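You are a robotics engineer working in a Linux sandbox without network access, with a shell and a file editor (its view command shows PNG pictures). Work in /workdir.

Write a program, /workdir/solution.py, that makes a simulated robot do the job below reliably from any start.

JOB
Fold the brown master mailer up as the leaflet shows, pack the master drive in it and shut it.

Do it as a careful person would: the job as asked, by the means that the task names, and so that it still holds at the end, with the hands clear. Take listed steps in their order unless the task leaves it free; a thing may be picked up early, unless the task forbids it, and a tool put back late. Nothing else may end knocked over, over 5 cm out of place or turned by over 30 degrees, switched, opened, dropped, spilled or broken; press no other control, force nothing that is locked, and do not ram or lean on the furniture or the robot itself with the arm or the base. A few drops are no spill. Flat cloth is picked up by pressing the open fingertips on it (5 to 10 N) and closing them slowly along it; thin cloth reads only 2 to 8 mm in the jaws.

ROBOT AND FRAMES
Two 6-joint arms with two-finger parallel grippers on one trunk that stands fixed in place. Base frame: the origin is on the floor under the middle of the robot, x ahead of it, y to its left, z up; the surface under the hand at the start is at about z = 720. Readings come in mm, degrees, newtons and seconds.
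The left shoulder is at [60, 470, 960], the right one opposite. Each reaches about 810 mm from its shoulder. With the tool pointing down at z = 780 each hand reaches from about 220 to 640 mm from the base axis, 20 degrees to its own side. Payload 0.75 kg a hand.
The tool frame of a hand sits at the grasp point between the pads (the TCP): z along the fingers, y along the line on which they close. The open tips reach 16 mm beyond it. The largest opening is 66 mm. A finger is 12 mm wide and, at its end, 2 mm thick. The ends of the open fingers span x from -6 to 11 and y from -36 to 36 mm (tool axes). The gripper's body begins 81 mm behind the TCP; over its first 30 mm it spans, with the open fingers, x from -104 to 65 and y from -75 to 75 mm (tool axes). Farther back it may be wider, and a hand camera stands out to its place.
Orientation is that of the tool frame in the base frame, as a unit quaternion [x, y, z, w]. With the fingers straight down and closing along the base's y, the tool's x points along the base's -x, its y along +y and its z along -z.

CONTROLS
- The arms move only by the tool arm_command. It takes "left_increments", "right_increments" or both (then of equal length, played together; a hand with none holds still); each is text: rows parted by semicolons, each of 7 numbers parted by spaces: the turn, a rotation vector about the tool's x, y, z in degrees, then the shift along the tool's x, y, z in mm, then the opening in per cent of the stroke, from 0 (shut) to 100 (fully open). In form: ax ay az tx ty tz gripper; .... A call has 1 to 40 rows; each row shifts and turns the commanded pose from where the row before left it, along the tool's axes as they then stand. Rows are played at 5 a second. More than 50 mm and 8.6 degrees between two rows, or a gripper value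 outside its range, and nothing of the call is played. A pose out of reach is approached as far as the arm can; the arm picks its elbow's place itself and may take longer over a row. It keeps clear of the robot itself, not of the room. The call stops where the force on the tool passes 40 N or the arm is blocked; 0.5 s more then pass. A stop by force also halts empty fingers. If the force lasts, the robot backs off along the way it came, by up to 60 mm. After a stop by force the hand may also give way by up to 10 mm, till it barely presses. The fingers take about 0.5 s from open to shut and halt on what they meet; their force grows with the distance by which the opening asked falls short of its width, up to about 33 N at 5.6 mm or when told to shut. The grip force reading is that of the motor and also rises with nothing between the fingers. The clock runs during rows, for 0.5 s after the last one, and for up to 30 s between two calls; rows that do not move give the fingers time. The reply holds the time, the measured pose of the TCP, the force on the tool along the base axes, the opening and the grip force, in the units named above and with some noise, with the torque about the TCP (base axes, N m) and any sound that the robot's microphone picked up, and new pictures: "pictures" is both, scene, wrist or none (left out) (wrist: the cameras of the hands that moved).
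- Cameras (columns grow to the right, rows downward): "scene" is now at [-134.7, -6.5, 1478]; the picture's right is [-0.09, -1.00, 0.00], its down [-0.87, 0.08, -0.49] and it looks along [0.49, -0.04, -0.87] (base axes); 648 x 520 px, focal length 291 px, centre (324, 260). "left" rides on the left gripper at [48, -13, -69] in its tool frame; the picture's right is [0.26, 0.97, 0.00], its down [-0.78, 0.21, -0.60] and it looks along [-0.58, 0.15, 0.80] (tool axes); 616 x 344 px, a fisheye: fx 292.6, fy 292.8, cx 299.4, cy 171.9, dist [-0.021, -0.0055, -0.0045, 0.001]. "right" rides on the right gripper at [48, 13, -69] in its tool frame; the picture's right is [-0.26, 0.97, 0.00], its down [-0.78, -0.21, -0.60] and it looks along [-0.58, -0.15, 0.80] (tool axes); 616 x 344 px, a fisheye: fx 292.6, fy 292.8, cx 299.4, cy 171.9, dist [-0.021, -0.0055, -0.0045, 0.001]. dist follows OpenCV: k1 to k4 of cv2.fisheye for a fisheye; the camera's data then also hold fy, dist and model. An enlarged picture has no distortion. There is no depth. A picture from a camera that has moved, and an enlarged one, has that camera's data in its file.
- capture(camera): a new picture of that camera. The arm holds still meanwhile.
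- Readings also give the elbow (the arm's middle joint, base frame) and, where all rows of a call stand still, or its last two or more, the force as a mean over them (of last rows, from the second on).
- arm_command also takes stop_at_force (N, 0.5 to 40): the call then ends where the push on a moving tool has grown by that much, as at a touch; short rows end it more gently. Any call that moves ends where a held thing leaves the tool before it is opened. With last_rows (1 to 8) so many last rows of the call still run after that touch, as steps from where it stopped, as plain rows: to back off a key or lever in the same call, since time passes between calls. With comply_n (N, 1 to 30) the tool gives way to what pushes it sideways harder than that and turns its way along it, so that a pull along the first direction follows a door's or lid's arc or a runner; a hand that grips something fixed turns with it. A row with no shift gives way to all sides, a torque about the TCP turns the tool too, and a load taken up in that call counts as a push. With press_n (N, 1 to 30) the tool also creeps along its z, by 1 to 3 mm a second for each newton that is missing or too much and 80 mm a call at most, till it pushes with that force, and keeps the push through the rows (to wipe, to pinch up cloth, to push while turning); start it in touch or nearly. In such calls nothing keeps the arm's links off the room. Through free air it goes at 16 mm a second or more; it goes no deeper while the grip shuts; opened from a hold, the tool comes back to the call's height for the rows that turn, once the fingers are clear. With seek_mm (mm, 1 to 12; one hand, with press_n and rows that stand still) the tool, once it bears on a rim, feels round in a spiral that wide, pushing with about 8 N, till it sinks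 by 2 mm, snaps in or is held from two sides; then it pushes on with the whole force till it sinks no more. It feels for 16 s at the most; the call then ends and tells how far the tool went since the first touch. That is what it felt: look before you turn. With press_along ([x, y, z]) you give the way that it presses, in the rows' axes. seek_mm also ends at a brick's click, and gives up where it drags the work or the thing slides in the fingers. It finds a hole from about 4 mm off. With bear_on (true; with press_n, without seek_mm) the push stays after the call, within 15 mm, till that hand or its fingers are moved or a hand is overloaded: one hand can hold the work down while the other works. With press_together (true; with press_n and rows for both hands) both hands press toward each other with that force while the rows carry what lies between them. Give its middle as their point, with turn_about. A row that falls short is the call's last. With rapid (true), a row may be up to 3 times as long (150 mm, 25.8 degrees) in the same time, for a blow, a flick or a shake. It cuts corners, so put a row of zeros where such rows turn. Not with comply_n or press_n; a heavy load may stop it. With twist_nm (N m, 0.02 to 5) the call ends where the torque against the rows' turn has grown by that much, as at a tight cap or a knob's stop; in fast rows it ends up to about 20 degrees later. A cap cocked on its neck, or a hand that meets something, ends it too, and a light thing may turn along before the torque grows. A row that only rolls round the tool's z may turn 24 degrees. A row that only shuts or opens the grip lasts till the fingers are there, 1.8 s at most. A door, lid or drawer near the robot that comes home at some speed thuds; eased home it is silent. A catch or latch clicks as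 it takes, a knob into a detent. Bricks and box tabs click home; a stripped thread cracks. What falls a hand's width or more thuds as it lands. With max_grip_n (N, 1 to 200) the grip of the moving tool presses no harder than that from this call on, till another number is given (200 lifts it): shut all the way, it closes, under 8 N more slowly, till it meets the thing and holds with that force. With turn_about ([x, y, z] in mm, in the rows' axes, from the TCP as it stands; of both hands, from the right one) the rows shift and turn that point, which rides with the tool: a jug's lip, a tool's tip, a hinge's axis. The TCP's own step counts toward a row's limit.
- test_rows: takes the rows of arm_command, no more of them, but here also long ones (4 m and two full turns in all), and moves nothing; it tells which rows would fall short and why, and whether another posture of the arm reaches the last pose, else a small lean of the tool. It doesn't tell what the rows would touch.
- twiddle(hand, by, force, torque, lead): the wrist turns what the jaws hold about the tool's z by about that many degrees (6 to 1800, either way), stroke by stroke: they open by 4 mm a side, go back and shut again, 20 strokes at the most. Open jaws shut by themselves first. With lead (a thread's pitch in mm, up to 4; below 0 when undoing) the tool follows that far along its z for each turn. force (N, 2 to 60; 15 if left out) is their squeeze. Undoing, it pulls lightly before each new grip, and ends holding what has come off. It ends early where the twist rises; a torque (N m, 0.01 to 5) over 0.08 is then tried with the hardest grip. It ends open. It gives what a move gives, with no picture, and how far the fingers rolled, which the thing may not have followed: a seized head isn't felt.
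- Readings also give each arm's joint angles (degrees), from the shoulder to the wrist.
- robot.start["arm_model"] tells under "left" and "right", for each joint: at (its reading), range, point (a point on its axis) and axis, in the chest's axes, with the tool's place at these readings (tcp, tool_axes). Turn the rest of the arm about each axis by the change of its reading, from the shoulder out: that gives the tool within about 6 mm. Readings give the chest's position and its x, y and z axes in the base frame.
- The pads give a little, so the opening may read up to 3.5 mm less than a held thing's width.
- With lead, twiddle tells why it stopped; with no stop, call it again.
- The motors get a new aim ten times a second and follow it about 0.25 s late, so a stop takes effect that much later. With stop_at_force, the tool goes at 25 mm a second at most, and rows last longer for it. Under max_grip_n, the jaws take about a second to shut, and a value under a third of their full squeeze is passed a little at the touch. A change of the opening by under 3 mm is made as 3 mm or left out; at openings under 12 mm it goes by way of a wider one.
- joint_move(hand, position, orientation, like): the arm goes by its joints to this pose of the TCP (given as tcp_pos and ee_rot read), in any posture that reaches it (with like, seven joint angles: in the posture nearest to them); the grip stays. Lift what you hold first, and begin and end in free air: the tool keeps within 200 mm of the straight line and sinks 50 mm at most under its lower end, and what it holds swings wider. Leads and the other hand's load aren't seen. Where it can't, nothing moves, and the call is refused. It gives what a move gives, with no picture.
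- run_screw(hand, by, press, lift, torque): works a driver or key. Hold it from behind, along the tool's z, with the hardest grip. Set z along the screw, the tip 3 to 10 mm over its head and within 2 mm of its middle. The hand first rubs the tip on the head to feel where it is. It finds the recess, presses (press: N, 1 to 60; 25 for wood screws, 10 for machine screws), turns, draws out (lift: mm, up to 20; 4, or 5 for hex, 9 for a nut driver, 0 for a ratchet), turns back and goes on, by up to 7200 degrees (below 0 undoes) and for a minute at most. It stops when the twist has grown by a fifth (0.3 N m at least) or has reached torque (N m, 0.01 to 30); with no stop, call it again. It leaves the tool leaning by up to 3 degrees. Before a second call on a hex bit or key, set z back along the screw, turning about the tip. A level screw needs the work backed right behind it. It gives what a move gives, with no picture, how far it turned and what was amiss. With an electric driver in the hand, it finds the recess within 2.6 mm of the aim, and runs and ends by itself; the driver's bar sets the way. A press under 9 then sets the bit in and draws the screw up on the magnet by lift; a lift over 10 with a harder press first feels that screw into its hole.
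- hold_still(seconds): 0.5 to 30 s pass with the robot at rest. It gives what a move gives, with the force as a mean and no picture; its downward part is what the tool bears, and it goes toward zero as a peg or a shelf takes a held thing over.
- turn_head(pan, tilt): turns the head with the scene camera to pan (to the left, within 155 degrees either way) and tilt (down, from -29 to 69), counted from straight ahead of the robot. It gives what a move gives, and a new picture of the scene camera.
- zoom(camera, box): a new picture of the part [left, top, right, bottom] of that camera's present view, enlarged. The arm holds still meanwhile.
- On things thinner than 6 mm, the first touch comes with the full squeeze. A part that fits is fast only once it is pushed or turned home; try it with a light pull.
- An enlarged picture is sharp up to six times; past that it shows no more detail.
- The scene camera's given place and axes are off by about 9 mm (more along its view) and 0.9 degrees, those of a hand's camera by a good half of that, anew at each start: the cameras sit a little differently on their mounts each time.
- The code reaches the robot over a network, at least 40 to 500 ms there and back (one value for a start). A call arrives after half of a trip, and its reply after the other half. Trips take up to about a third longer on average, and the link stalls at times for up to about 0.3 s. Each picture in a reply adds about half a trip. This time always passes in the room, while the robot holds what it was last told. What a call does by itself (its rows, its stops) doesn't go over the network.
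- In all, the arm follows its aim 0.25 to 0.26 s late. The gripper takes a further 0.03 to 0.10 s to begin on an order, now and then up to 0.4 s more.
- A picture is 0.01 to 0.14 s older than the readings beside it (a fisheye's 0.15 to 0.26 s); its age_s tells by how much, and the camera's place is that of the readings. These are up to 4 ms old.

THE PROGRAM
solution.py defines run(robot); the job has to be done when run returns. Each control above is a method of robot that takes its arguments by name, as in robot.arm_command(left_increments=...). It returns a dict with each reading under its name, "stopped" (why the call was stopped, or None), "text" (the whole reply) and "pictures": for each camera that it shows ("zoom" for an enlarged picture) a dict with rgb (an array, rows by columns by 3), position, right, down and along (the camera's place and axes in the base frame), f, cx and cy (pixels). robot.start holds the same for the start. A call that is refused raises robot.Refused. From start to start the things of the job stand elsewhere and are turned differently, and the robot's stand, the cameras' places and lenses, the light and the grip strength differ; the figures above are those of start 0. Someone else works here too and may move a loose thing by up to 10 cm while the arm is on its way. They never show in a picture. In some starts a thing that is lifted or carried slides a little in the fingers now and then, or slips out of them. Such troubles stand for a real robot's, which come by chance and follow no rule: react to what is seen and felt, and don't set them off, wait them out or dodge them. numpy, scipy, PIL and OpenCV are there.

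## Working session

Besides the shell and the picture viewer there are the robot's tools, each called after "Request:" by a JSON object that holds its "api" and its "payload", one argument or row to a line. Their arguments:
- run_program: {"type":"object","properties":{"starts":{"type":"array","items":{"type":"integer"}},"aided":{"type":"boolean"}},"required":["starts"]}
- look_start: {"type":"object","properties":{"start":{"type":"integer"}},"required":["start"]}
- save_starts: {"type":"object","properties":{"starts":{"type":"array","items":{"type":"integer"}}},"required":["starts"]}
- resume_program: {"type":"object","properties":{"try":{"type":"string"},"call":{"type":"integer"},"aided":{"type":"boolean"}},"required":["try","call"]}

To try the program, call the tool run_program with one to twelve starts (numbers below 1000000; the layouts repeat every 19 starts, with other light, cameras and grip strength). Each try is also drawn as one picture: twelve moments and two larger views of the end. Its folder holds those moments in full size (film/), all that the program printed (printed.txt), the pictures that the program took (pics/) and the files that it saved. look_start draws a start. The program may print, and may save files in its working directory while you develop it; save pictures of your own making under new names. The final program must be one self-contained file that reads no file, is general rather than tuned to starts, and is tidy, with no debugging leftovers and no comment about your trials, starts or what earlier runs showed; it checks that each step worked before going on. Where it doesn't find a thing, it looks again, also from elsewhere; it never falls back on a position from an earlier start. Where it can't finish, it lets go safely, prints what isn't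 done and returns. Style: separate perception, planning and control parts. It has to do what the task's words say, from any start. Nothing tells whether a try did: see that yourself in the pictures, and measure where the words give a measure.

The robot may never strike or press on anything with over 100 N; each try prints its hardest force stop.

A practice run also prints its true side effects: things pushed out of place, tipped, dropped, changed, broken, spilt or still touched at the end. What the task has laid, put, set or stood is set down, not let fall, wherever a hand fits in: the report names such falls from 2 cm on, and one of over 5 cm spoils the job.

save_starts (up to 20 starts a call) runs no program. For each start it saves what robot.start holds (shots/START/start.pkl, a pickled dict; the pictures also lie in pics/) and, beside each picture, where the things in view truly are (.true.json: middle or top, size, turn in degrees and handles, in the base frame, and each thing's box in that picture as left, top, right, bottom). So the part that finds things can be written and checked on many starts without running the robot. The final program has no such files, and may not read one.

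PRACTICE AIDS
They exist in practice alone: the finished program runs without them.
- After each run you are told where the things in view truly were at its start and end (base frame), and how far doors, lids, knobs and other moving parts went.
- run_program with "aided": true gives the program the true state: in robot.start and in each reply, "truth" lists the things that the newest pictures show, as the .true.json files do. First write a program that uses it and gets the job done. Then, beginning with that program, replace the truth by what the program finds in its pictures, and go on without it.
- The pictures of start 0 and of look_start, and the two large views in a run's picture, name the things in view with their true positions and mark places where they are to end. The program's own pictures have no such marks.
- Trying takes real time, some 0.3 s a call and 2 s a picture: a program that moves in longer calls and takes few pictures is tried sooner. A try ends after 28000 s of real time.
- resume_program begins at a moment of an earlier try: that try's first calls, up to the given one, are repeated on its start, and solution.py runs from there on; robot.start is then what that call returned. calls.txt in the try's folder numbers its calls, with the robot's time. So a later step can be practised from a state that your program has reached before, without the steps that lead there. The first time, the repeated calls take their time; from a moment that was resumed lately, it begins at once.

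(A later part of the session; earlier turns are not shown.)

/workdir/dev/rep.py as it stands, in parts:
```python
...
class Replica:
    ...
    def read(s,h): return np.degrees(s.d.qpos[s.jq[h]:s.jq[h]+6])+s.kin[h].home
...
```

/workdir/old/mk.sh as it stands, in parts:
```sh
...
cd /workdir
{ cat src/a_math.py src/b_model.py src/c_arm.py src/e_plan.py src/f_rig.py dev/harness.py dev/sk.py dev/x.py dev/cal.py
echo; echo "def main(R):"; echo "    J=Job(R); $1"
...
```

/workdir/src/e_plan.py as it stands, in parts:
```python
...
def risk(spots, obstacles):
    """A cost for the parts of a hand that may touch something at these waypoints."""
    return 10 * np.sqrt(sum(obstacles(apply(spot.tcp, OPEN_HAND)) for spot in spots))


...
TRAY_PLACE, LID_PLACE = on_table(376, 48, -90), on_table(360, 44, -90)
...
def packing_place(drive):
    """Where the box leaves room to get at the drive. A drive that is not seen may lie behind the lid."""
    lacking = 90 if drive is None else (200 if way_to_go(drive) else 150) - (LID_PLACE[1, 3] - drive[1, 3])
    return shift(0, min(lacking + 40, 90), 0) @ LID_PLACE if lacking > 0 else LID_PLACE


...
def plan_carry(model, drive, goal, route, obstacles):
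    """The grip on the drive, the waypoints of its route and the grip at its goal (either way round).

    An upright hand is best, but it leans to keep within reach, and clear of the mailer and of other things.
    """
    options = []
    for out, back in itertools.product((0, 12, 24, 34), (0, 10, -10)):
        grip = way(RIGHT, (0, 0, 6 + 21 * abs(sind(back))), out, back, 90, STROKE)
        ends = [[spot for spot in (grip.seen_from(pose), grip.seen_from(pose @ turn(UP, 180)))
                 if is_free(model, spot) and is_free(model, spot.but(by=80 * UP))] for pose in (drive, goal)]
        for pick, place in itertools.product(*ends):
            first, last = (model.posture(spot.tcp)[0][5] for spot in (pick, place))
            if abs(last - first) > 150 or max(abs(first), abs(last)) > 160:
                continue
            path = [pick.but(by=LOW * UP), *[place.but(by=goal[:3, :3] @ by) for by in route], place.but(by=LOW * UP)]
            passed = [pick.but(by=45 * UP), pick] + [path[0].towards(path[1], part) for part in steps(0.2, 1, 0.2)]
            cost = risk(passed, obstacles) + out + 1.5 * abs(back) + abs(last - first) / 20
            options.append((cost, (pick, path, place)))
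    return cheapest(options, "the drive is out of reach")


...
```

```bash
cd /workdir; cat src/a_math.py src/b_model.py src/c_arm.py src/f_rig.py
```

```text
"""Fold the roll-end mailer, pack the drive in it and shut it.

Parts: geometry and models, perception, planning (tool paths) and control.
Lengths are in mm, angles in degrees and forces in newtons.
"""
import contextlib
import copy
import itertools
import re

import cv2
import numpy as np
from scipy.ndimage import map_coordinates
from scipy.spatial import ConvexHull
from scipy.spatial.transform import Rotation

# ======================================================================
# Geometry
# ======================================================================

TABLE_Z = 720.0
UP = np.array([0.0, 0.0, 1.0])
LEFT, RIGHT = -1, 1


class Trouble(Exception):
    """A step could not be done."""


class Slip(Trouble):
    """A move was stopped because a held thing left the fingers."""


def require(condition, problem):
    if not condition:
        raise Trouble(problem)


def steps(first, last, size):
    return np.linspace(first, last, max(1, int(np.ceil(abs(last - first) / size))) + 1)


def sind(a):
    return np.sin(np.radians(a))


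def cosd(a):
    return np.cos(np.radians(a))


def unit(v):
    v = np.asarray(v, float)
    return v / np.linalg.norm(v)


def at_most(v, length):
    return v * length / max(length, np.linalg.norm(v))


def cross(a, b):
    return np.array([a[1] * b[2] - a[2] * b[1], a[2] * b[0] - a[0] * b[2], a[0] * b[1] - a[1] * b[0]])


def wrap(angle, period=360.0):
    return (angle + period / 2) % period - period / 2


def frame(rot=np.eye(3), pos=(0, 0, 0)):
    out = np.eye(4)
    out[:3, :3], out[:3, 3] = rot, pos
    return out


def shift(*pos):
    return frame(pos=pos)


def turn(axis, angle, about=(0, 0, 0)):
    """Turn by an angle about a unit axis through a point."""
    x, y, z = axis
    skew = np.array([[0, -z, y], [z, 0, -x], [-y, x, 0]], float)
    rot = np.eye(3) + sind(angle) * skew + (1 - cosd(angle)) * skew @ skew
    return frame(rot, about - rot @ about)


def inverse(pose):
    return frame(pose[:3, :3].T, -pose[:3, :3].T @ pose[:3, 3])


def apply(pose, points):
    return np.asarray(points, float) @ pose[:3, :3].T + pose[:3, 3]


def rotvec(rot):
    return np.degrees(Rotation.from_matrix(rot).as_rotvec())


def spin(vector):
    return Rotation.from_rotvec(np.radians(vector)).as_matrix()


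def on_table(x, y, yaw):
    return shift(x, y, TABLE_Z) @ turn(UP, yaw)


def yaw_of(pose):
    return np.degrees(np.arctan2(pose[1, 0], pose[0, 0]))


def part_way(start, goal, part):
    """A pose on the table, between two others."""
    x, y = start[:2, 3] + (goal[:2, 3] - start[:2, 3]) * part
    return on_table(x, y, yaw_of(start) + yaw_of(inverse(start) @ goal) * part)


def near(pose, other, distance, angle):
    between = inverse(pose) @ other
    return np.linalg.norm(between[:3, 3]) < distance and abs(yaw_of(between)) < angle


def block(xs, ys, zs):
    return np.array(list(itertools.product(xs, ys, zs)), float)


def filled(corners):
    """The corners of a convex solid, and points between them."""
    return np.vstack([(corners[:, None] * part + corners * (1 - part)).reshape(-1, 3) for part in (0.25, 0.5)])


# ======================================================================
# The mailer and the drive: u runs to the right, v towards the lid, z up from the table
# ======================================================================

CARD = 3.0
MID = CARD / 2
HALF_LENGTH, HALF_WIDTH, WALL = 88.3, 56.5, 53.0
LID_HINGE, TUCK_HINGE = 109.6, 219.2
EAR_HINGE, WING_HINGE, WING_EDGE, SIDE_EDGE = 84.8, 77.0, 119.5, 197.0
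TOP_HINGE, INNER_HINGE = 141.2, 148.1
FRONT, BACK = -1, 1
EAR = {FRONT: "front ear", BACK: "back ear"}
DRIVE = np.vstack([block((-43, 43), (-22, 22), (5, 16)) + 5 * unit(outward)
                   for outward in block(*[(-1, 0, 1)] * 3) if outward.any()])
CUT_EDGES = {"front": block(steps(-82, 82, 1), [-109.5], [MID]),
             **{(EAR[FRONT], side): block(side * steps(100, 116, 1), [-106.5], [MID]) for side in (LEFT, RIGHT)}}


def mirrored(outline):
    return [(-u, v) for u, v in reversed(outline)]


def whole(half):
    return half + mirrored(half)


def make_panels():
    """Panel name -> (parent, point on its crease, outward direction, outline in the flat blank)."""
    panels = {
        "base": (None, None, None, whole([(88.3, -56.5), (88.3, 56.5)])),
        "front": ("base", (0, -HALF_WIDTH), (0, -1),
                  whole([(0.1, -99), (5, -100.5), (8.6, -104), (10.2, -109.5), (84.8, -109.5), (84.8, -56.5)])),
        "back": ("base", (0, HALF_WIDTH), (0, 1), whole([(84.8, 56.5), (84.8, 109.6)])),
        "lid": ("back", (0, LID_HINGE), (0, 1), whole([(77, 109.6), (77, 219.2)])),
        "tuck": ("lid", (0, TUCK_HINGE), (0, 1),
                 whole([(71.5, 219.2), (71.5, 245), (69, 254), (62, 262), (52, 266)])),
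    }
    ear = [(84.8, 59.6), (132, 59.6), (135.6, 63), (135.6, 91.5), (111, 105.8), (84.8, 107.5)]
    right_half = {
        "back ear": ("back", EAR_HINGE, ear),
        "front ear": ("front", EAR_HINGE, [(u, -v) for u, v in reversed(ear)]),
        "outer": ("base", HALF_LENGTH, [(88.3, -58), (141.2, -58), (141.2, 58), (88.3, 58)]),
        "top": ("outer", TOP_HINGE, [(141.2, -54.5), (148.1, -54.5), (148.1, 54.5), (141.2, 54.5)]),
        "inner": ("top", INNER_HINGE, [(148.1, -54.5), (197, -51.3), (197, 51.3), (148.1, 54.5)]),
        "wing": ("lid", WING_HINGE, [(77, 113), (88, 114.5), (101, 128), (111, 142.5), (119.5, 158.5),
                                     (119.5, 198), (77, 213)]),
    }
    for side in (LEFT, RIGHT):
        for name, (parent, hinge, outline) in right_half.items():
            parent = (parent, side) if parent in right_half else parent
            panels[name, side] = (parent, (side * hinge, 0), (side, 0), outline if side > 0 else mirrored(outline))
    return panels


PANELS = make_panels()


def panel_pose(name, angles):
    """Takes points of the flat blank to where they lie at these crease angles."""
    parent, hinge, outward, _ = PANELS[name]
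    if parent is None:
        return np.eye(4)
    fold = turn((outward[1], -outward[0], 0), angles.get(name, 0.0), np.array([*hinge, MID]))
    return panel_pose(parent, angles) @ fold


def panel_point(name, angles, u, v, z=0.0):
    return apply(panel_pose(name, angles), (u, v, z))


def slab(outline, low, high):
    return np.array([(u, v, z) for z in (low, high) for u, v in outline], float)


SLABS = {name: slab(panel[3], 0, CARD) for name, panel in PANELS.items()}


def mailer_solids(pose, angles):
    return [apply(pose @ panel_pose(name, angles), corners) for name, corners in SLABS.items()]


# ======================================================================
# The arms
# ======================================================================

HAND = {LEFT: "left", RIGHT: "right"}
TIP = np.array([3.0, 0.0, 16.0])
STROKE = 66.0
JOINTS = [0, 1, 3, 4, 5, 6]
STIFFNESS = np.radians([80, 265, 227, 60, 100, 30]) * 1000  # N mm per degree
BENCH = on_table(380, 30, -90)  # the middle of the space that both hands reach, with axes like the mailer's
PLATFORM = block((60, 178), (-380, 380), (760, 833))
HAND_BODY = [block((-27, 27), (-76, 76), (-102, -72)), block((-30, 30), (-30, 30), (-230, -100)),
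             block((-115, -25), (-24, 24), (-144, -97)), block((25, 66), (-22, 22), (-93, -62))]
FINGER_SECTIONS = [(16, (-2, 8), (0, 1.5)), (-20, (-15, 15.3), (4, 18)), (-75, (-26, 35), (5, 32))]


def hand_solids(gap):
    """Convex parts of a hand in its tool frame; the first two are the fingertips."""
    return [np.vstack([block(xs, finger * (np.array(ys) + gap / 2), [z]) for z, xs, ys in FINGER_SECTIONS[i:i + 2]])
            for i in (0, 1) for finger in (1, -1)] + HAND_BODY


OPEN_HAND = np.unique(np.vstack([filled(part) for part in hand_solids(STROKE)]), axis=0)


class Kinematics:
    """Forward and inverse kinematics of one arm, from the robot's own arm model."""

    def __init__(self, model, chest):
        self.home = np.array(model["at"])[JOINTS]
        self.points = np.array(model["point"])[JOINTS] + chest
        self.axes = np.array([unit(model["axis"][j]) for j in JOINTS])
        self.limits = np.array(model["range"])[JOINTS]
        left, _, right = np.linalg.svd(np.array(model["tool_axes"]).T)
        self.tool = frame(left @ right, np.array(model["tcp"]) + chest)

    def corrected(self, offsets):
        """The same arm, with joints that truly stand by these angles beyond their readings."""
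        arm = copy.copy(self)
        arm.home = self.home - offsets
        return arm

    def chain(self, q):
        """The tool's pose, and each joint's axis and a point on it."""
        pose, axes, points = np.eye(4), [], []
        for axis, point, angle in zip(self.axes, self.points, q - self.home):
            axes.append(pose[:3, :3] @ axis)
            points.append(apply(pose, point))
            pose = pose @ turn(axis, angle, point)
        return pose @ self.tool, np.array(axes), np.array(points)

    def solve(self, goal, q):
        """Joint angles for a tool pose, next to q, and the distance by which they miss it."""
        q = np.array(q, float)
        for _ in range(60):
            pose, axes, points = self.chain(q)
            error = np.r_[goal[:3, 3] - pose[:3, 3], 200 * np.radians(rotvec(goal[:3, :3] @ pose[:3, :3].T))]
            if np.abs(error).max() < 0.01:
                break
            jacobian = np.vstack([np.cross(axes, pose[:3, 3] - points).T, 200 * axes.T])
            step = np.degrees(np.linalg.solve(jacobian.T @ jacobian + 4 * np.eye(6), jacobian.T @ error))
            q += step * min(1.0, 17 / np.abs(step).max())
        return q, np.abs(error).max()

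    def follow(self, goal, q):
        """Joint angles for a tool pose, next to q, and whether the arm can take them."""
        q, miss = self.solve(goal, q)
        low, high = self.limits.T
        return q, miss < 0.5 and q[2] > 8 and (q > low + 2).all() and (q < high - 2).all()

    def posture(self, goal):
        """Joint angles for a tool pose with the wrist bent down, and whether the arm can take them."""
        for roll in (0, 120, -120):
            q = self.solve(goal, (40, 35, 85, 20, 65, roll))[0]
            q, fits = self.follow(goal, np.r_[q[:5], wrap(q[5])])
            if fits and q[4] > 0:
                return q, True
        return q, False

    def droop(self, q):
        """Per joint: how far it sags under the arm's weight, and half the width of its friction band."""
        pose, axes, points = self.chain(q)
        mass = [0.7 * points[4] + 0.3 * pose[:3, 3] if j < 3 else pose[:3, 3] for j in range(6)]
        lever = np.array([cross(mass[j] - points[j], (0, 0, -1)) @ axes[j] for j in range(6)])
        sag = np.array([0, lever[1] / 453, lever[2] / 541, 0.04 + 0.0038 * lever[3], -0.03, 0.04])
        band = np.array([0.13, abs(lever[1]) / 579, abs(lever[2]) / 541, 0.32, 0.22, 0.22])
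        return sag, band

    def give(self, q, force, at):
        """How far each joint gives way when a point of the tool pushes with this force."""
        pose, axes, points = self.chain(q)
        return np.cross(axes, apply(pose, at) - points) @ force / STIFFNESS


# ======================================================================
# Control: the arms
# ======================================================================


class Arm:
    """Turns waypoints into rows, making up for the joints' offsets, sag, friction and softness."""

    def __init__(self, side, reading):
        self.name = HAND[side]
        self.nominal = Kinematics(reading["arm_model"][self.name], reading["chest position"][2] * UP)
        self.model = self.nominal
        self.rub, self.command = np.zeros(6), None
        self.take_over(reading, STROKE)

    def joints(self, reading):
        pose = frame(Rotation.from_quat(reading[self.name + "_ee_rot"]).as_matrix(), reading[self.name + "_tcp_pos"])
        return self.nominal.solve(pose, np.array(reading[self.name + "_joint angles"])[JOINTS])[0]

    def take_over(self, reading, gap):
        """Go on from where the arm has come to rest; its commanded pose is not known."""
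        self.q, self.anchored = self.joints(reading), False
        self.way = Way(self.model.chain(self.q)[0] @ shift(*TIP), gap)

    def correct(self, offsets):
        self.model = self.nominal.corrected(offsets)
        self.way.pose = self.model.chain(self.q)[0] @ shift(*self.way.contact)

    def solids(self, reading):
        """Convex parts that cover the hand and the forearm."""
        pose, _, points = self.model.chain(self.joints(reading))
        forearm = np.vstack([points[j] + block(*[(-40, 40)] * 3) for j in (2, 4)])
        return [apply(pose, part) for part in hand_solids(reading[self.name + "_opening"])] + [forearm]

    def spread(self, ways, speed):
        """Fill in waypoints, one for each row."""
        filled, last = [], self.way
        for goal in ways:
            length = max(np.linalg.norm(goal.tip - last.tip), np.linalg.norm(goal.tcp[:3, 3] - last.tcp[:3, 3]) / 2)
            angle = np.linalg.norm(rotvec(last.pose[:3, :3].T @ goal.pose[:3, :3]))
            count = int(np.ceil(max(5 * length / speed, angle / 6.5, np.linalg.norm(goal.force - last.force) / 3,
                                    abs(goal.gap - last.gap) / 22, 0.5)))
            filled += [last.towards(goal, (i + 1) / count) for i in range(count)]
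            last = goal
        return filled

    def swing(self, goal):
        """Waypoints of a move by the joints, for big turns of the wrist."""
        q, fits = self.model.posture(goal.tcp)
        require(fits, f"the {self.name} hand cannot reach {goal.tip.round()}")
        ways = []
        for part in steps(0, 1, 6 / max(6, np.abs(q - self.q).max()))[1:]:
            between = self.way.but().towards(goal, part)
            between.pose = self.model.chain(self.q + (q - self.q) * part)[0] @ shift(*between.contact)
            ways.append(between)
        return ways

    def postures(self, ways):
        q = self.q
        for goal in ways:
            q, fits = self.model.follow(goal.tcp, q)
            require(fits, f"the {self.name} hand cannot reach {goal.tip.round()}")
            yield goal, q

    def rows(self, postures):
        rows = []
        for goal, q in postures:
            self.rub = np.clip(self.rub + (q - self.q) / 0.08, -1, 1)
            sag, band = self.model.droop(q)
            aim = self.nominal.chain(q - sag + band * self.rub + self.model.give(q, goal.force, goal.contact))[0]
            step = inverse(self.command) @ aim
            twist, move = at_most(rotvec(step[:3, :3]), 8.5), at_most(step[:3, 3], 49.5)
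            rows.append([*twist, *move, np.clip(100 * goal.gap / STROKE, 0, 100)])
            self.q, self.way, self.command = q, goal, self.command @ frame(spin(twist), move)
        return [" ".join(f"{value:.4f}" for value in row) for row in rows]


class Rig:
    """Both arms. Waypoints are given in a work frame, mostly the mailer's."""

    def __init__(self, robot):
        self.robot, self.reading = robot, robot.start
        self.arms = {side: Arm(side, robot.start) for side in HAND}
        self.work = np.eye(4)
        self.clicked = False

    def anchor(self, side):
        """Make the commanded pose known, by a joint move to where the hand is; till one is taken, it is a guess."""
        arm = self.arms[side]
        arm.command = pose = arm.nominal.chain(self.joints(side))[0]
        with contextlib.suppress(self.robot.Refused):
            self.reading = self.robot.joint_move(
                hand=arm.name, position=pose[:3, 3].tolist(), like=self.reading[arm.name + "_joint angles"],
                orientation=Rotation.from_matrix(pose[:3, :3]).as_quat().tolist())
            arm.anchored = True

    def joints(self, side):
        return self.arms[side].joints(self.reading)

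    def solids(self):
        return [part for arm in self.arms.values() for part in arm.solids(self.reading)]

    def way(self, side):
        return self.arms[side].way.seen_from(inverse(self.work))

    def tip(self, side):
        arm = self.arms[side]
        return apply(inverse(self.work) @ arm.model.chain(self.joints(side))[0], arm.way.contact)

    def opening(self, side):
        return self.reading[HAND[side] + "_opening"]

    def heard_click(self):
        """Whether something has clicked since this was last asked."""
        clicked, self.clicked = self.clicked, False
        return clicked

    def wait(self, seconds):
        self.reading = self.robot.hold_still(seconds=seconds)

    def local(self, ways):
        return [w.seen_from(inverse(self.work)) for w in ways]

    def spread(self, side, ways, speed):
        return self.local(self.arms[side].spread([w.seen_from(self.work) for w in ways], speed))

    def go(self, side, *ways, speed=120):
        self.together({side: ways}, speed)

    def swing(self, goals):
        """Move by the joints, through free air."""
        self.together({side: self.local(self.arms[side].swing(goal.seen_from(self.work)))
                       for side, goal in goals.items()}, 200)

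    def together(self, paths, speed=120):
        """Move along waypoints. Nothing moves unless all of them are within reach."""
        paths = {side: self.arms[side].spread([w.seen_from(self.work) for w in ways], speed)
                 for side, ways in paths.items()}
        count = max(map(len, paths.values()))
        paths = {side: list(self.arms[side].postures(ways + ways[-1:] * (count - len(ways))))
                 for side, ways in paths.items()}
        done = short_rows = 0
        while done < count:
            played, short = self.play({side: ways[done:done + 40] for side, ways in paths.items()})
            done, short_rows = done + played, short_rows + short
            require(short_rows < 5, "an arm cannot follow its path")

    def play(self, paths):
        """One call. Gives the number of rows played, and whether the last of them fell short."""
        for side in paths:
            if not self.arms[side].anchored:
                self.anchor(side)
        rows = {HAND[side] + "_increments": "; ".join(self.arms[side].rows(ways)) for side, ways in paths.items()}
        self.reading = self.robot.arm_command(pictures="none", **rows)
        self.clicked |= "click" in self.reading["text"]
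        short, stop = re.search(r"out of reach.*?row (\d+)", self.reading["text"]), self.reading["stopped"]
        for side in HAND if stop else paths if short else ():
            arm = self.arms[side]
            arm.take_over(self.reading, self.opening(side) if arm.way.gap else 0.0)
        if stop:
            raise (Slip if "left the tool" in stop else Trouble)(f"a move was stopped ({stop})")
        return (int(short.group(1)), True) if short else (max(map(len, paths.values())), False)
```

```bash
cd /workdir; cat src/d_see.py; cat /tmp/mcp.py; cat /tmp/ends.py
```

```text
# ======================================================================
# Perception: fitting the models to pictures of the scene camera
# ======================================================================


def ramp(value, low, high):
    return np.clip((value - low) / (high - low), 0, 1)


def sample(image, pixels):
    return map_coordinates(image, [pixels[..., 1], pixels[..., 0]], order=1)


def square(size):
    return np.ones((int(size) | 1,) * 2, np.uint8)


def painted(shape, solids_in_pixels):
    mask = np.zeros(shape, np.uint8)
    for corners in solids_in_pixels:
        cv2.fillConvexPoly(mask, cv2.convexHull(np.round(corners * 16).astype(np.int32)), 1, shift=4)
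    return mask


class View:
    """A picture. `mount` corrects the camera's given pose, and `screens` are solids that hide the work."""

    def __init__(self, picture, mount, screens=()):
        self.given = frame(np.column_stack([picture[k] for k in ("right", "down", "along")]), picture["position"])
        self.pose = self.given @ mount
        self.focal, self.centre = picture["f"], np.array([picture["cx"], picture["cy"]]) - 0.5
        rgb = cv2.GaussianBlur(picture["rgb"].astype(np.float32), (0, 0), 0.8)
        red, green, blue = np.log(rgb + 6).transpose(2, 0, 1)
        self.light, self.warmth, self.redness = rgb.max(axis=2), red - blue, red - green
        hidden = painted(self.light.shape, map(self.project, screens))
        self.open = 1 - cv2.dilate(hidden, square(self.focal / 100))

    def project(self, points):
        seen = apply(np.linalg.inv(self.pose), points)
        return seen[..., :2] / seen[..., 2:] * self.focal + self.centre

    def rays(self, pixels):
        """A far point on the line of sight of each pixel."""
        return apply(self.pose, 1000 * np.column_stack([(pixels - self.centre) / self.focal, np.ones(len(pixels))]))

    def scale(self, point):
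        """Pixels per mm at a point."""
        return self.focal / ((point - self.pose[:3, 3]) @ self.pose[:3, 2])

    def roughness(self, points):
        """How much the brightness varies within 2 mm of each point."""
        spread = cv2.morphologyEx(np.log(self.light + 10), cv2.MORPH_GRADIENT, square(4 * self.scale(points[0])))
        return sample(spread * self.open, self.project(points))

    def fluting(self, points):
        """How much a row of points looks like a cut edge of the card, which varies both across and along itself."""
        along = np.diff(sample(np.log(self.light + 10), self.project(points)))
        return np.median(self.roughness(points)) * np.abs(along).mean()

    def from_above(self, image, corner, shape, step, z=TABLE_Z):
        """The image laid onto a level plane; rows run along x and columns along y."""
        grid = np.stack(np.mgrid[:shape[0], :shape[1]], axis=-1) * step + corner
        pixels = self.project(np.dstack([grid, np.full(shape, z)])).astype(np.float32)
        return cv2.remap(image.astype(np.float32), pixels[..., 0], pixels[..., 1], cv2.INTER_LINEAR)

    def onto_plane(self, points, z=TABLE_Z):
        """Where the lines of sight through points meet a level plane."""
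        eye = self.pose[:3, 3]
        return (eye + (points - eye) * (z - eye[2]) / (points[..., 2:] - eye[2]))[..., :2]


class Palette:
    """Colours are told apart relative to the mat's, which shows the light and the camera's cast.

    Evidence for a thing is an image with 1 on it, -1 beside it and 0 where that cannot be told.
    """

    def __init__(self, view):
        light, warmth, redness = (view.from_above(image, (260, -250), (75, 150), 4).ravel()
                                  for image in (view.light, view.warmth, view.redness))
        lit = light > 0.5 * np.percentile(light, 75)
        mat = lit & (redness < np.percentile(redness[lit], 20) + 0.08)
        self.light, self.warmth, self.redness = (np.median(v[mat]) for v in (light, warmth, redness))

    def shares(self, view):
        """How surely each pixel is lit, shows the mat, is at least as warm as card, and is more vivid than card."""
        light, warmth, redness = view.light / self.light, view.warmth - self.warmth, view.redness - self.redness
        lit = ramp(light, 0.2, 0.42)
        warm = np.minimum(ramp(redness, 0.1, 0.26), ramp(warmth - 0.36 * (1 - lit), 0.12, 0.36))
        vivid = ramp(redness - 0.3 * (1 - ramp(light, 0.3, 0.8)), 0.42, 0.58)
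        return lit, 1 - ramp(redness, 0.05, 0.15), warm, vivid

    def card(self, view):
        lit, mat, warm, vivid = self.shares(view)
        return (warm * (1 - vivid) - (1 - warm) * np.maximum(lit, mat)) * view.open

    def drive(self, view):
        """The orange case; its black and white label counts neither way."""
        _, mat, warm, vivid = self.shares(view)
        yellow = ramp(view.warmth - view.redness - (self.warmth - self.redness), 0.05, 0.25)
        return (vivid * yellow - mat - warm * (1 - vivid)) * view.open

    def not_mat(self, view):
        return (np.abs(view.redness - self.redness) > 0.11) | (view.light < 0.25 * self.light)


def outline_samples(view, solids, spacing=5):
    """Samples along the silhouette of convex solids: weights on their corners, and outward normals."""
    pixels = [view.project(corners) for corners in solids]
    mask, flat = painted(view.light.shape, pixels), np.vstack(pixels)
    weights, normals, first = [], [], 0
    for corners in pixels:
        hull = first + cv2.convexHull(corners.astype(np.float32), returnPoints=False).ravel()
        for a, b in zip(hull, np.roll(hull, -1)):
            along = flat[b] - flat[a]
            for part in np.arange(spacing / 2, np.linalg.norm(along), spacing) / np.linalg.norm(along):
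                weights.append(np.zeros(len(flat)))
                weights[-1][[a, b]] = 1 - part, part
                normals.append(unit((along[1], -along[0])))
        first += len(corners)
    weights, normals = np.array(weights), np.array(normals)
    spots = weights @ flat
    free = sum(sample(mask.astype(float), spots + away * normals) for away in (2.5, 5)) < 0.5
    free &= ((spots > 3) & (spots < np.array(mask.shape[::-1]) - 4)).all(axis=1)
    return weights[free], normals[free]


def find_steps(evidence, spots, normals, reach, margin):
    """Along each normal, where the evidence turns from inside to outside, and whether that is clear."""
    offsets = np.arange(-reach - margin, reach + margin + 0.1, 0.5)
    profiles = sample(evidence, spots[:, None] + offsets[:, None] * normals[:, None])
    size = int(2 * margin)
    sums = np.cumsum(profiles + 0.15 * (1 - np.abs(profiles)), axis=1)
    inside, outside = sums[:, size:-size] - sums[:, :-2 * size], sums[:, size:-size] - sums[:, 2 * size:]
    best = (inside + outside - 0.02 * np.abs(offsets[size:-size])).argmax(axis=1)
    rows = np.arange(len(spots))
    return offsets[size + best] + 0.25, (inside[rows, best] > 0.35 * size) & (outside[rows, best] > 0.5 * size)


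def solve(misses, x, spread, tolerance):
    """Robust least squares for an x that is expected near 0."""
    for _ in range(4):
        miss = misses(x)
        slopes = np.column_stack([(misses(x + 0.01 * step) - miss) / 0.01 for step in np.diag(spread)])
        weighted = slopes.T / (1 + (miss / tolerance) ** 2)
        x = x - np.linalg.solve(weighted @ slopes + np.eye(len(x)), weighted @ miss + x / spread) * spread
    return x


def fit_outline(view, evidence, build, spread, reaches, margin=5):
    """Fit build(x), a list of convex solids, to the edges in the evidence; x starts at 0 and has a known spread.

    Gives x, and the share of the visible outline that is found where it is then expected.
    """
    x, spread = np.zeros(len(spread)), np.array(spread, float)
    scale = view.scale(build(x)[0][0])
    for reach in reaches:
        weights, normals = outline_samples(view, build(x))
        spots = weights @ view.project(np.vstack(build(x)))
        visible = sample(view.open, spots) > 0
        offsets, clear = find_steps(evidence, spots, normals, reach * scale, margin * scale)
        weights, normals, found = weights[clear], normals[clear], (spots + offsets[:, None] * normals)[clear]

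        def misses(x):
            return ((weights @ view.project(np.vstack(build(x))) - found) * normals).sum(axis=1) / scale

        x = solve(misses, x, spread, max(1, reach / 3))
    return x, (np.abs(misses(x)) < 2.5).sum() / max(20, visible.sum())


def search(view, evidence, solids, pose, reach, turns, step=4):
    """The place and turn, near a pose on the table, at which solids in that pose's frame cover the evidence best."""
    shadows = [[view.onto_plane(apply(pose @ turn(UP, angle), corners)) for corners in solids] for angle in turns]
    points = np.vstack([np.vstack(shadow) for shadow in shadows])
    corner, shape = points.min(axis=0) - 16, tuple((np.ptp(points, axis=0) + 32).astype(int) // step)
    slack = int(reach / step)
    ground = view.from_above(evidence, corner - slack * step, tuple(np.add(shape, 2 * slack)), step)
    best = (-np.inf, pose)
    for angle, shadow in zip(turns, shadows):
        inside = painted(shape, [(spots - corner)[:, ::-1] / step for spots in shadow])
        template = 2.0 * inside - cv2.dilate(inside, square(7))
        scores = cv2.matchTemplate(ground, template.astype(np.float32), cv2.TM_CCORR) / np.abs(template).sum()
        by = (np.array(np.unravel_index(scores.argmax(), scores.shape)) - slack) * step
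        if scores.max() > best[0]:
            best = scores.max(), shift(*by, 0) @ pose @ turn(UP, angle)
    return best[1]


def coverage(view, evidence, solids):
    """The evidence that solids cover, in square mm."""
    return (evidence * painted(evidence.shape, map(view.project, solids))).sum() / view.scale(solids[0][0]) ** 2


def nudged(pose, x):
    return pose @ shift(x[0], x[1], 0) @ turn(UP, x[2])


def find_fingers(view, tool, reach):
    """Look for the dark tips of an open hand, near where `tool` puts them.

    For each that shows: a point in the tool frame, its pixel, and a weight for misses in pixels.
    """
    solids, scale = hand_solids(STROKE), view.scale(tool[:3, 3])
    weights, normals = outline_samples(view, [apply(tool, part) for part in solids], 2)
    points, light = weights @ np.vstack(solids), np.log(view.light + 8)
    shifts = block(*[steps(-reach * scale, reach * scale, reach / 24)] * 2, [0])[:, :2]
    found = []
    for finger in (0, 1):
        tip = (weights[:, 8 * finger:8 * finger + 8].sum(axis=1) > 0.5) & (points[:, 2] > -14)
        firmness = normals[tip].T @ normals[tip]
        if (points[tip, 2] > 10).sum() < 6 or np.linalg.eigvalsh(firmness)[0] < 3:
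            continue
        spots, outward = view.project(apply(tool, points[tip])) + shifts[:, None], 1.5 * scale * normals[tip]
        contrast = sample(light, spots + outward) - sample(light, spots - outward)
        scores = np.clip(contrast, -0.2, 0.5).mean(axis=1)
        if scores.max() > 0.4:
            best = (scores + 0.1 * contrast.mean(axis=1)).argmax()
            point = points[tip].mean(axis=0)
            found.append((point, view.project(apply(tool, point)) + shifts[best],
                          np.linalg.cholesky(3 * firmness / tip.sum()).T / scale))
    return found


class Calibration:
    """Finds the joints' offsets, and what is left of the camera's error, from sights of the fingers and touches."""

    SPREAD = np.array([1, 1, 1, 1.5, 1.5, 4] * 2 + [8, 8, 0.8, 3])

    def __init__(self, arms, camera):
        self.arms, self.camera = arms, camera
        self.x = np.zeros(len(self.SPREAD))
        self.sights, self.touches = [], []

    @staticmethod
    def offsets(x, side):
        return x[:6] if side == LEFT else x[6:12]

    def camera_move(self, x):
        return shift(*(x[15] * self.camera[:3, 2] + (x[12], x[13], 0))) @ turn(UP, x[14], BENCH[:3, 3])

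    def tool(self, x, side, q):
        return self.arms[side].chain(q + self.offsets(x, side))[0]

    def tool_as_seen(self, x, side, q):
        return inverse(self.camera_move(x)) @ self.tool(x, side, q)

    def fit(self, reach):
        """Gives the fewest fingertips of one hand that agree with the result."""
        found = [(side, q, view, *finger) for side, q, view in self.sights
                 for finger in find_fingers(view, self.tool_as_seen(self.x, side, q), reach)]
        tips = np.vstack(hand_solids(0)[:2])

        def sight_misses(x):
            return np.reshape([weight @ (view.project(apply(self.tool_as_seen(x, side, q), point)) - pixel)
                               for side, q, view, point, pixel, weight in found], (-1, 2))

        def misses(x):
            heights = [apply(self.tool(x, side, q), tips)[:, 2].min() - z for side, q, z in self.touches]
            return np.r_[sight_misses(x).ravel(), heights]

        for tolerance in (reach / 2, reach / 5, 2):
            self.x = solve(misses, self.x, self.SPREAD, tolerance)
        agreeing = [sight[0] for sight, miss in zip(found, sight_misses(self.x)) if np.linalg.norm(miss) < 3]
        return min(map(agreeing.count, HAND))


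class Eyes:
    """Keeps the mailer's pose and crease angles up to date, finds the drive and knows where other things stand."""

    GAZES = [(4, 47, 0), (-16, 52, -200), (24, 43, 200)]  # pan, tilt, and how far left of the bench to search

    def __init__(self, robot, screens):
        self.robot, self.screens = robot, screens
        self.levelling = self.mount = np.eye(4)
        self.gaze = self.whole = self.view = self.palette = self.pose = self.surroundings = None
        self.clutter = []
        self.angles = {name: 0.0 for name in PANELS if name != "base"}
        self.expected = {}

    # ---- Pictures

    def looking_round(self, find, problem):
        """What find() gives from the usual gaze or, failing that, from another."""
        for gaze in self.GAZES:
            if gaze != self.gaze:
                self.whole = self.robot.turn_head(pan=gaze[0], tilt=gaze[1])["pictures"]["scene"]
                self.gaze = gaze
            found = find()
            if found is not None:
                return found
        raise Trouble(problem)

    @property
    def camera(self):
        return View(self.whole, self.mount)

    @property
    def focus(self):
        return shift(0, self.gaze[2], 0) @ BENCH

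    def move_camera(self, move):
        """Take the levelled camera to be off by this move in the base frame."""
        given = self.camera.given
        self.mount = np.linalg.inv(given) @ move @ given @ self.levelling

    def picture(self, points, border):
        """An enlarged picture that holds these points, with a border round them."""
        camera, points = self.camera, np.atleast_2d(points)
        size, pixels = np.array(camera.light.shape[::-1]), camera.project(points)
        wanted = np.ptp(pixels, axis=0) + 2 * border * camera.scale(points[0])
        half = min((wanted / size).max(), 1) * size / 2
        middle = np.clip((pixels.min(axis=0) + pixels.max(axis=0)) / 2, half, size - half)
        reply = self.robot.zoom(camera="scene", box=np.r_[middle - half, middle + half].round().astype(int).tolist())
        return View(reply["pictures"]["zoom"], self.mount, [PLATFORM, *self.clutter, *self.screens()])

    def overview(self):
        return self.picture(self.focus[:3, 3], 380)

    # ---- The first look

    def survey(self):
        """Find the flat blank. As it lies on the table, it also shows the camera's height and tilt."""
        self.levelling = self.mount = np.eye(4)
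        self.clutter = []
        lying = self.looking_round(self.find_blank, "the flat mailer is not in sight")
        eye = self.camera.pose[:3, 3]
        level = frame(spin(np.degrees(cross(lying[:3, 2], UP))))
        level[:3, 3] = eye - apply(level, eye)
        level = shift(0, 0, TABLE_Z - apply(level @ lying, (0, 70, 0))[2]) @ level
        self.move_camera(level)
        self.levelling = self.mount
        self.pose = on_table(*(level @ lying)[:2, 3], yaw_of(lying))

    def find_blank(self):
        view = self.overview()
        self.palette = Palette(view)
        flat, guess = mailer_solids(np.eye(4), {}), shift(-50, 80, 0) @ self.focus
        pose = search(view, self.palette.card(view), flat, guess, 260, range(-90, 91, 5))
        middle = apply(pose, (0, 70, 0))
        view = self.picture(middle, 210)
        evidence = self.palette.card(view)
        pose = search(view, evidence, flat, pose, 20, range(-4, 5, 2))

        def moved(x):
            return shift(*(middle + x[:3])) @ frame(spin(x[3:])) @ shift(*-middle) @ pose

        x, share = fit_outline(view, evidence, lambda x: mailer_solids(moved(x), {}),
                               [10, 10, 12, 0.7, 0.7, 2], (10, 6, 4, 3))
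        return moved(x) if share > 0.5 else None

    def note_surroundings(self):
        """Note where other things stand, and screen off those of the card's colour, such as the leaflet's drawings."""
        own = [apply(self.find_drive(), DRIVE), *mailer_solids(self.pose, self.angles)]
        view = self.overview()
        rest = (cv2.dilate(painted(view.light.shape, map(view.project, own)), square(15)) == 0) & (view.open > 0)
        brown, other = (cv2.morphologyEx(np.uint8(mask & rest), cv2.MORPH_OPEN, square(5))
                        for mask in (self.palette.card(view) > 0, self.palette.not_mat(view)))
        self.surroundings = view, cv2.dilate(other, square(15))
        self.clutter = [view.rays(cv2.convexHull(contour)[:, 0])
                        for contour in cv2.findContours(brown, cv2.RETR_EXTERNAL, cv2.CHAIN_APPROX_SIMPLE)[0]]

    def crowding(self, points):
        """How many of these points may lie in some other thing, which would hide them and the table under them."""
        view, things = self.surroundings
        feet = points * (1, 1, 0) + TABLE_Z * UP
        return int((sample(things, view.project(points)) & sample(things, view.project(feet))).sum())

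    def obstacles(self):
        """A count like crowding, which also takes in the points next to the mailer as it now stands."""
        planes = ConvexHull(np.vstack(mailer_solids(self.pose, self.angles))).equations
        return lambda points: self.crowding(points) + ((points @ planes[:, :3].T + planes[:, 3]).max(axis=1) < 12).sum()

    # ---- The mailer

    def expect(self, angles):
        """Name the creases that are about to be worked, and the angles that they should then rest at."""
        self.expected.update(angles)

    def look(self):
        self.pose, self.angles, self.view = self.looking_round(self.find_mailer, "the mailer is not clearly seen")
        self.expected = {}

    def find_mailer(self):
        fits = [self.track(self.pose)]
        if fits[0][0] < 0.7:
            view = self.overview()
            solids = mailer_solids(np.eye(4), {**self.angles, **self.expected})
            fits.append(self.track(search(view, self.palette.card(view), solids, self.pose, 160, range(-60, 61, 5))))
        share, *found = max(fits, key=lambda fit: fit[0])
        return found if share > 0.5 else None

    def track(self, pose):
        """Fit the mailer near a pose. Gives the share of its outline that fits, its pose and angles, and the view."""

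        def done_by(part):
            return {name: old + (self.expected.get(name, old) - old) * part for name, old in self.angles.items()}

        view = self.picture(np.vstack(mailer_solids(pose, done_by(0)) + mailer_solids(pose, done_by(1))), 45)
        evidence = self.palette.card(view)
        pose = search(view, evidence, mailer_solids(np.eye(4), done_by(1)), pose, 32, range(-9, 10, 3))
        guess = done_by(max(steps(0, 1.2, 0.1), key=lambda part: coverage(
            view, evidence, mailer_solids(pose, done_by(part))) - 150 * abs(part - 1)))
        loose = {("outer", LEFT): 1.5, ("outer", RIGHT): 1.5, "back": 5, "lid": 5} if guess["back"] > 10 else {}
        loose.update({name: 6 for name in self.expected})

        def bent(x):
            return {**guess, **{name: guess[name] + by for name, by in zip(loose, x[3:])}}

        x, share = fit_outline(view, evidence, lambda x: mailer_solids(nudged(pose, x), bent(x)),
                               [6, 6, 3, *loose.values()], (10, 6, 3))
        return share, nudged(pose, x), bent(x), view

    def measure_by_edge(self, name):
        """The angle of a panel that stands before the rest of the card, from the flutes that show in its cut edge."""
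        self.angles[name] = max(steps(-21, 120, 1.5), key=lambda angle: self.view.fluting(
            apply(self.pose @ panel_pose(name, {**self.angles, name: angle}), CUT_EDGES[name])))

    def top_is_even(self):
        """Whether the lid lies level up to the front wall: no edge or crease crosses it, beside its print."""
        strips = [block(steps(u - 4, u + 4, 2), steps(-42, 42, 1), [WALL + CARD]) for u in (-64, 64)]
        return min(self.view.roughness(apply(self.pose, strip)).reshape(5, -1).mean(axis=0).max()
                   for strip in strips) < 0.25

    # ---- The drive

    def drive_near(self, guess, height=0.0):
        """The drive's pose if it lies near a guess, at that height above the table."""
        view = self.picture(guess[:3, 3], 130)
        raised = [corners for corners in mailer_solids(self.pose, self.angles) if corners[:, 2].max() > TABLE_Z + 20]
        evidence, solid = self.palette.drive(view), DRIVE + height * UP
        hidden = painted(evidence.shape, map(view.project, raised)) & (evidence < 0)
        evidence, view.open = evidence * (1 - hidden), view.open * (1 - hidden)
        pose = search(view, evidence, [solid], guess, 40, range(-30, 31, 6), 2)
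        x, share = fit_outline(view, evidence, lambda x: [apply(nudged(pose, x), solid)], [4, 4, 5], (6, 3), 3)
        return nudged(pose, x) if share > 0.4 else None

    def spot_drive(self):
        """The drive's pose if it shows anywhere on the table."""
        view = self.overview()
        return self.drive_near(search(view, self.palette.drive(view), [DRIVE], self.focus, 400, range(0, 180, 10)))

    def find_drive(self):
        return self.looking_round(self.spot_drive, "the drive is not in sight")

    def drive_is_inside(self):
        drive = self.drive_near(self.pose, CARD)
        return drive is not None and (np.abs(apply(inverse(self.pose) @ drive, DRIVE)[:, :2]) < (83, 58)).all()
import sys; sys.path.insert(0,'/tmp')
from fw import *
import pickle
from multiprocessing import Pool
ang={'front':90,'back':90,'lid':-43,'tuck':67,**{(n,s):a for n,a in (('front ear',90),('back ear',90),('outer',90),('top',90),('inner',90),('wing',100)) for s in HAND}}
def one(d):
    n=int(d.split('start')[1]); st=pickle.load(open('shots/%d/start.pkl'%(n%19),'rb')); M=Arm(RIGHT,st).nominal
    R,e=eyes_for(d); Z=[int(f[-12:-9]) for f in sorted(glob.glob(d+'/pics/*_zoom.png'))]
    R.queue=[Z[11],Z[12],Z[13]]; e.note_surroundings(); R.queue=[Z[11],Z[12]]; D0=e.find_drive()
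    goal=flat_place(e.pose)
    if not is_aside(D0,e.pose,goal): D0=place_aside(e.pose,goal,e.crowding)
    rng=np.random.default_rng(n); out=[]; e.angles.update(ang)
    for k in range(1,17):
        a=rng.uniform(0,360); r=rng.uniform(40,100)*(k>0); D=shift(r*cosd(a),r*sind(a),0)@D0@turn(UP,rng.uniform(-35,35)*(k>0))
        if k and e.crowding(apply(D,block(steps(-40,40,10),steps(-20,20,10),[0])))>12: continue
        e.pose=LID_PLACE; t='%d k%d (%.0f %.0f %.0f)'%(n,k,D[0,3],D[1,3],wrap(yaw_of(D)+90,180))
        e.pose=packing_place(D); t+=' box%.0f'%e.pose[1,3]
        H=ConvexHull(np.vstack(mailer_solids(e.pose,e.angles))).equations
        def clear(spots): return min(float((apply(s.tcp,OPEN_HAND)@H[:,:3].T+H[:,3]).max(1).min()) for s in spots)
        def lean(w): z=w.pose[:3,2]; return '%.0f/%.0f'%(np.degrees(np.arctan2(z[1],-z[2])),np.degrees(np.arctan2(-z[0],-z[2])))
        try:
            if way_to_go(D):
                p=plan_nudge(M,D,e.obstacles()); t+=' nudge %s clr %.0f crowd %d'%(lean(p[0]),clear(p),max(e.crowding(apply(s.tcp,OPEN_HAND)) for s in p)); D=shift(*(p[-1].tip-p[0].tip))@D
            pick,path,place=plan_carry(M,D,e.pose@shift(0,1,CARD),OVER_THE_WALL,e.obstacles())
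            sp=[pick]+[path[0].towards(path[1],x) for x in steps(0,1,.1)]
            t+=' carry %s cam%+.0f clr %.0f crowd %d'%(lean(pick),-place.pose[1,0],clear(sp),max(e.crowding(apply(s.tcp,OPEN_HAND)) for s in sp))
        except Trouble as x: t+=' !!'+str(x)
        out.append(t)
    return out
if __name__=='__main__':
    ds=sorted(glob.glob('runs/04[89]_*'))
    with Pool(2) as p:
        for o in p.imap(one,ds): print('\n'.join(o),flush=True)
import sys,glob,os
from PIL import Image,ImageDraw
runs=sorted(glob.glob('runs/%s_*'%sys.argv[1]))
W,H=324,260
im=Image.new('RGB',(W*4,H*((len(runs)+1)//2)))
for i,r in enumerate(runs):
    p=sorted(glob.glob(r+'/pics/*_zoom.png'))
    for k,f in enumerate((p[-4],p[-1])):
        t=Image.open(f).convert('RGB').resize((W,H),Image.LANCZOS)
        ImageDraw.Draw(t).text((4,4),r.split('start')[1]+(' packed' if k==0 else ' end'),fill=(255,255,0))
        im.paste(t,(((i%2)*2+k)*W,(i//2)*H))
im.save('/tmp/ends.png')
```

```bash
cd /workdir; cp -r src /tmp/src_v9; python3 - <<'E'
p='src/e_plan.py'; s=open(p).read()
s=s.replace("min(lacking + 40, 90), 0) @ LID_PLACE","min(lacking + 40, 75), 0) @ LID_PLACE")
s=s.replace("cost = risk(passed, obstacles) + out + 1.5 * abs(back) + abs(last - first) / 20","cost = risk(passed, obstacles) + out ** 2 / 24 + 1.5 * abs(back) + abs(last - first) / 20")
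open(p,'w').write(s)
E
diff -r src /tmp/src_v9; cat /tmp/fw.py; cat /tmp/fx2.py; cat dev/mk.sh; grep -h "carry\|lean" runs/05[45]_*/out.txt | head -30
```

```text
diff -r src/e_plan.py /tmp/src_v9/e_plan.py
132c132
<     return shift(0, min(lacking + 40, 75), 0) @ LID_PLACE if lacking > 0 else LID_PLACE
---
>     return shift(0, min(lacking + 40, 90), 0) @ LID_PLACE if lacking > 0 else LID_PLACE
220c220
<             cost = risk(passed, obstacles) + out ** 2 / 24 + 1.5 * abs(back) + abs(last - first) / 20
---
>             cost = risk(passed, obstacles) + out + 1.5 * abs(back) + abs(last - first) / 20
import sys,json,glob
src=''.join(open(f).read() for f in sorted(glob.glob('/workdir/src/[a-g]_*.py'))); exec(src)
np.set_printoptions(precision=2,suppress=True,linewidth=200)
def pic(f):
    d=json.load(open(f[:-4]+'.json')); d['rgb']=cv2.imread(f)[...,::-1].copy(); return d
class Fake:
    def __init__(s,d): s.d=d; s.queue=[]
    def turn_head(s,**k): return {'pictures':{'scene':pic(sorted(glob.glob(s.d+'/pics/*_scene.png'))[1])}}
    def zoom(s,**k):
        n=s.queue.pop(0) if len(s.queue)>1 else s.queue[0]
        return {'pictures':{'zoom':pic(s.d+'/pics/%03d_zoom.png'%n)}}
def eyes_for(d):
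    R=Fake(d); e=Eyes(R,lambda:[]); R.queue=[int(f[-12:-9]) for f in sorted(glob.glob(d+'/pics/*_zoom.png'))[:2]]; e.survey(); return R,e
if __name__=='__main__':
    ims=[]
    for d,n in (('runs/053_start2007',120),('runs/053_start2007',145),('runs/053_start2013',120)):
        R,e=eyes_for(d); R.queue=[n]
        e.angles.update({'back':85,'front':22}); e.pose=on_table(384,70,-90)
        e.expect({"front": 87, (EAR[FRONT], LEFT): -9, (EAR[FRONT], RIGHT): -9})
        e.look(); print(e.pose[:2,3],yaw_of(e.pose),{k:round(v) for k,v in e.angles.items() if v})
        A=steps(-21,120,3)
        print(np.array([e.view.roughness(apply(e.pose@panel_pose('front',{'front':a}),CUT_EDGES['front'])).mean() for a in A]))
        im=pic(d+'/pics/%03d_zoom.png'%n)['rgb'][...,::-1].copy()
        e.measure_by_edge('front'); print(e.angles['front'])
        for a,c in ((e.angles['front'],(0,0,255)),(92,(0,255,0))):
            for p in e.view.project(apply(e.pose@panel_pose('front',{'front':a}),CUT_EDGES['front']))[::3]: cv2.circle(im,tuple(p.round().astype(int)),1,c,-1)
        ims.append(im)
    cv2.imwrite('/tmp/m.png',np.hstack(ims))
_J2=Job
_CASES={(319,-111):('far',575,-105,-82),(440,25):('put',505,-28,-80),(388,-261):('put',385,-102,-90),(467,-90):('moved',),(510,-174):('put',470,-60,-110)}
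class Job(_J2):
    def __init__(s,robot):
        _J2.__init__(s,robot); c=true_drive(robot.start)['centre']
        s.case=min(_CASES.items(),key=lambda kv:np.hypot(kv[0][0]-c[0],kv[0][1]-c[1]))[1]; say('## case',s.case); s.fake=s.case[0]=='moved'
    def steps(s):
        t=_J2.steps(s); return t[:11]+[('fixture',s.fixture)]+t[11:]
    def check_mailer(s,within):
        _J2.check_mailer(s,within)
        if within==8 and s.fake: s.fake=False; raise Trouble('test: the mailer has moved')
    def fixture(s):
        if s.case[0]=='moved': return
        rig,eyes=s.rig,s.eyes; s.let_go(); s.withdraw(); s.look()
        s.place=shift(0,90,0)@LID_PLACE; s.bring_to_place(); goal=on_table(*s.case[1:])
        if s.case[0]=='put': s.carry_drive(s.drive_within_reach(),goal)
        else:
            s.carry_drive(s.drive_within_reach(),shift(505-goal[0,3],0,0)@goal); rig.work=np.eye(4)
            path=[w.but(by=(6,0,0)) for w in plan_nudge(s.models[RIGHT],goal,eyes.obstacles())[::-1]]
            rig.swing({RIGHT:path[0].but(by=90*UP)}); s.hold(path[0],RIGHT,8); s.drag_along({RIGHT:path}); s.withdraw(RIGHT)
        s.look(); s.place=LID_PLACE; s.bring_to_place(); say('## fixture done')
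#!/bin/bash
# mk.sh ["extra code"] [try call]
cd /workdir
{ cat src/[a-g]_*.py dev/harness.py; echo "$1"
[ -n "$2" ] && echo "RESUME=('$2',$3)"; } > solution.py
python3 -m py_compile solution.py
33 66 carry_drive (279 118 -83) |r 222 169 115 e 0 -1 -1 F -4 5 -0 o66 
34 68 carry_drive |r 223 169 48 e 1 -1 -3 F 1 -1 -1 o66 
39 75 carry |r 266 184 20 e 3 0 -3 F 4 -6 3 o49 
235 645 carry_drive |r 167 138 118 e 0 4 2 F -2 3 -0 o65 
236 646 carry_drive |r 169 136 52 e 2 2 1 F 0 -1 -2 o65 
241 654 carry |r 156 2 22 e 2 2 -1 F 3 -3 3 o49 
243 658 carry |r 168 138 24 e 2 4 1 F -1 2 -1 o49 
262 690 carry_drive |r 167 143 118 e 0 3 2 F -2 4 -1 o66 
263 692 carry_drive |r 170 140 51 e 2 1 0 F 1 0 -2 o66 
268 699 carry |r 153 1 24 e 0 0 1 F 2 -4 3 o49 
270 704 carry |r -2 5 23 e 2 0 -3 F -3 2 0 o49 
33 57 carry_drive |r 353 -8 124 e 0 1 1 F -1 2 -2 o66 
34 58 carry_drive |r 345 -9 116 e 0 2 0 F -3 2 0 o66 
35 59 carry_drive |r 345 -11 50 e 0 0 -1 F 1 -1 -1 o66 
54 94 carry_drive |r 352 -6 124 e 0 2 0 F -3 2 -0 o66 
55 95 carry_drive |r 344 -9 117 e -1 2 1 F -1 2 -0 o66 
56 96 carry_drive |r 346 -11 51 e 1 -1 0 F 0 0 -1 o66 
75 131 carry_drive |r 352 -6 124 e 0 2 0 F -3 2 1 o66 
76 132 carry_drive |r 344 -10 116 e -1 0 0 F -1 2 -1 o66 
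77 133 carry_drive |r 345 -13 50 e 1 -3 -1 F 0 0 -1 o66 
96 168 carry_drive |r 351 -7 125 e -2 1 1 F -2 3 -1 o66 
97 169 carry_drive |r 343 -9 117 e -2 1 1 F -3 2 -1 o66 
98 171 carry_drive |r 344 -11 50 e -1 -1 -1 F 1 -1 -0 o66 
207 556 carry_drive |r 301 166 115 e 0 1 -1 F -3 6 0 o66 
208 558 carry_drive |r 302 164 50 e 1 -1 -1 F 1 -1 -1 o66 
213 565 carry |r 192 118 20 e 1 0 -3 F -4 3 -0 o50 
245 632 carry_drive |r 191 125 118 e 2 2 2 F -2 3 -1 o66 
246 633 carry_drive |r 189 123 49 e 1 0 -2 F 0 0 -1 o66 
251 641 carry |r 157 -1 21 e 1 0 -2 F 3 -3 4 o50 
253 645 carry (356 131 -91 t5) lid=-49 |r -3 2 27 e -1 0 1 F -5 3 -2 o50 
```

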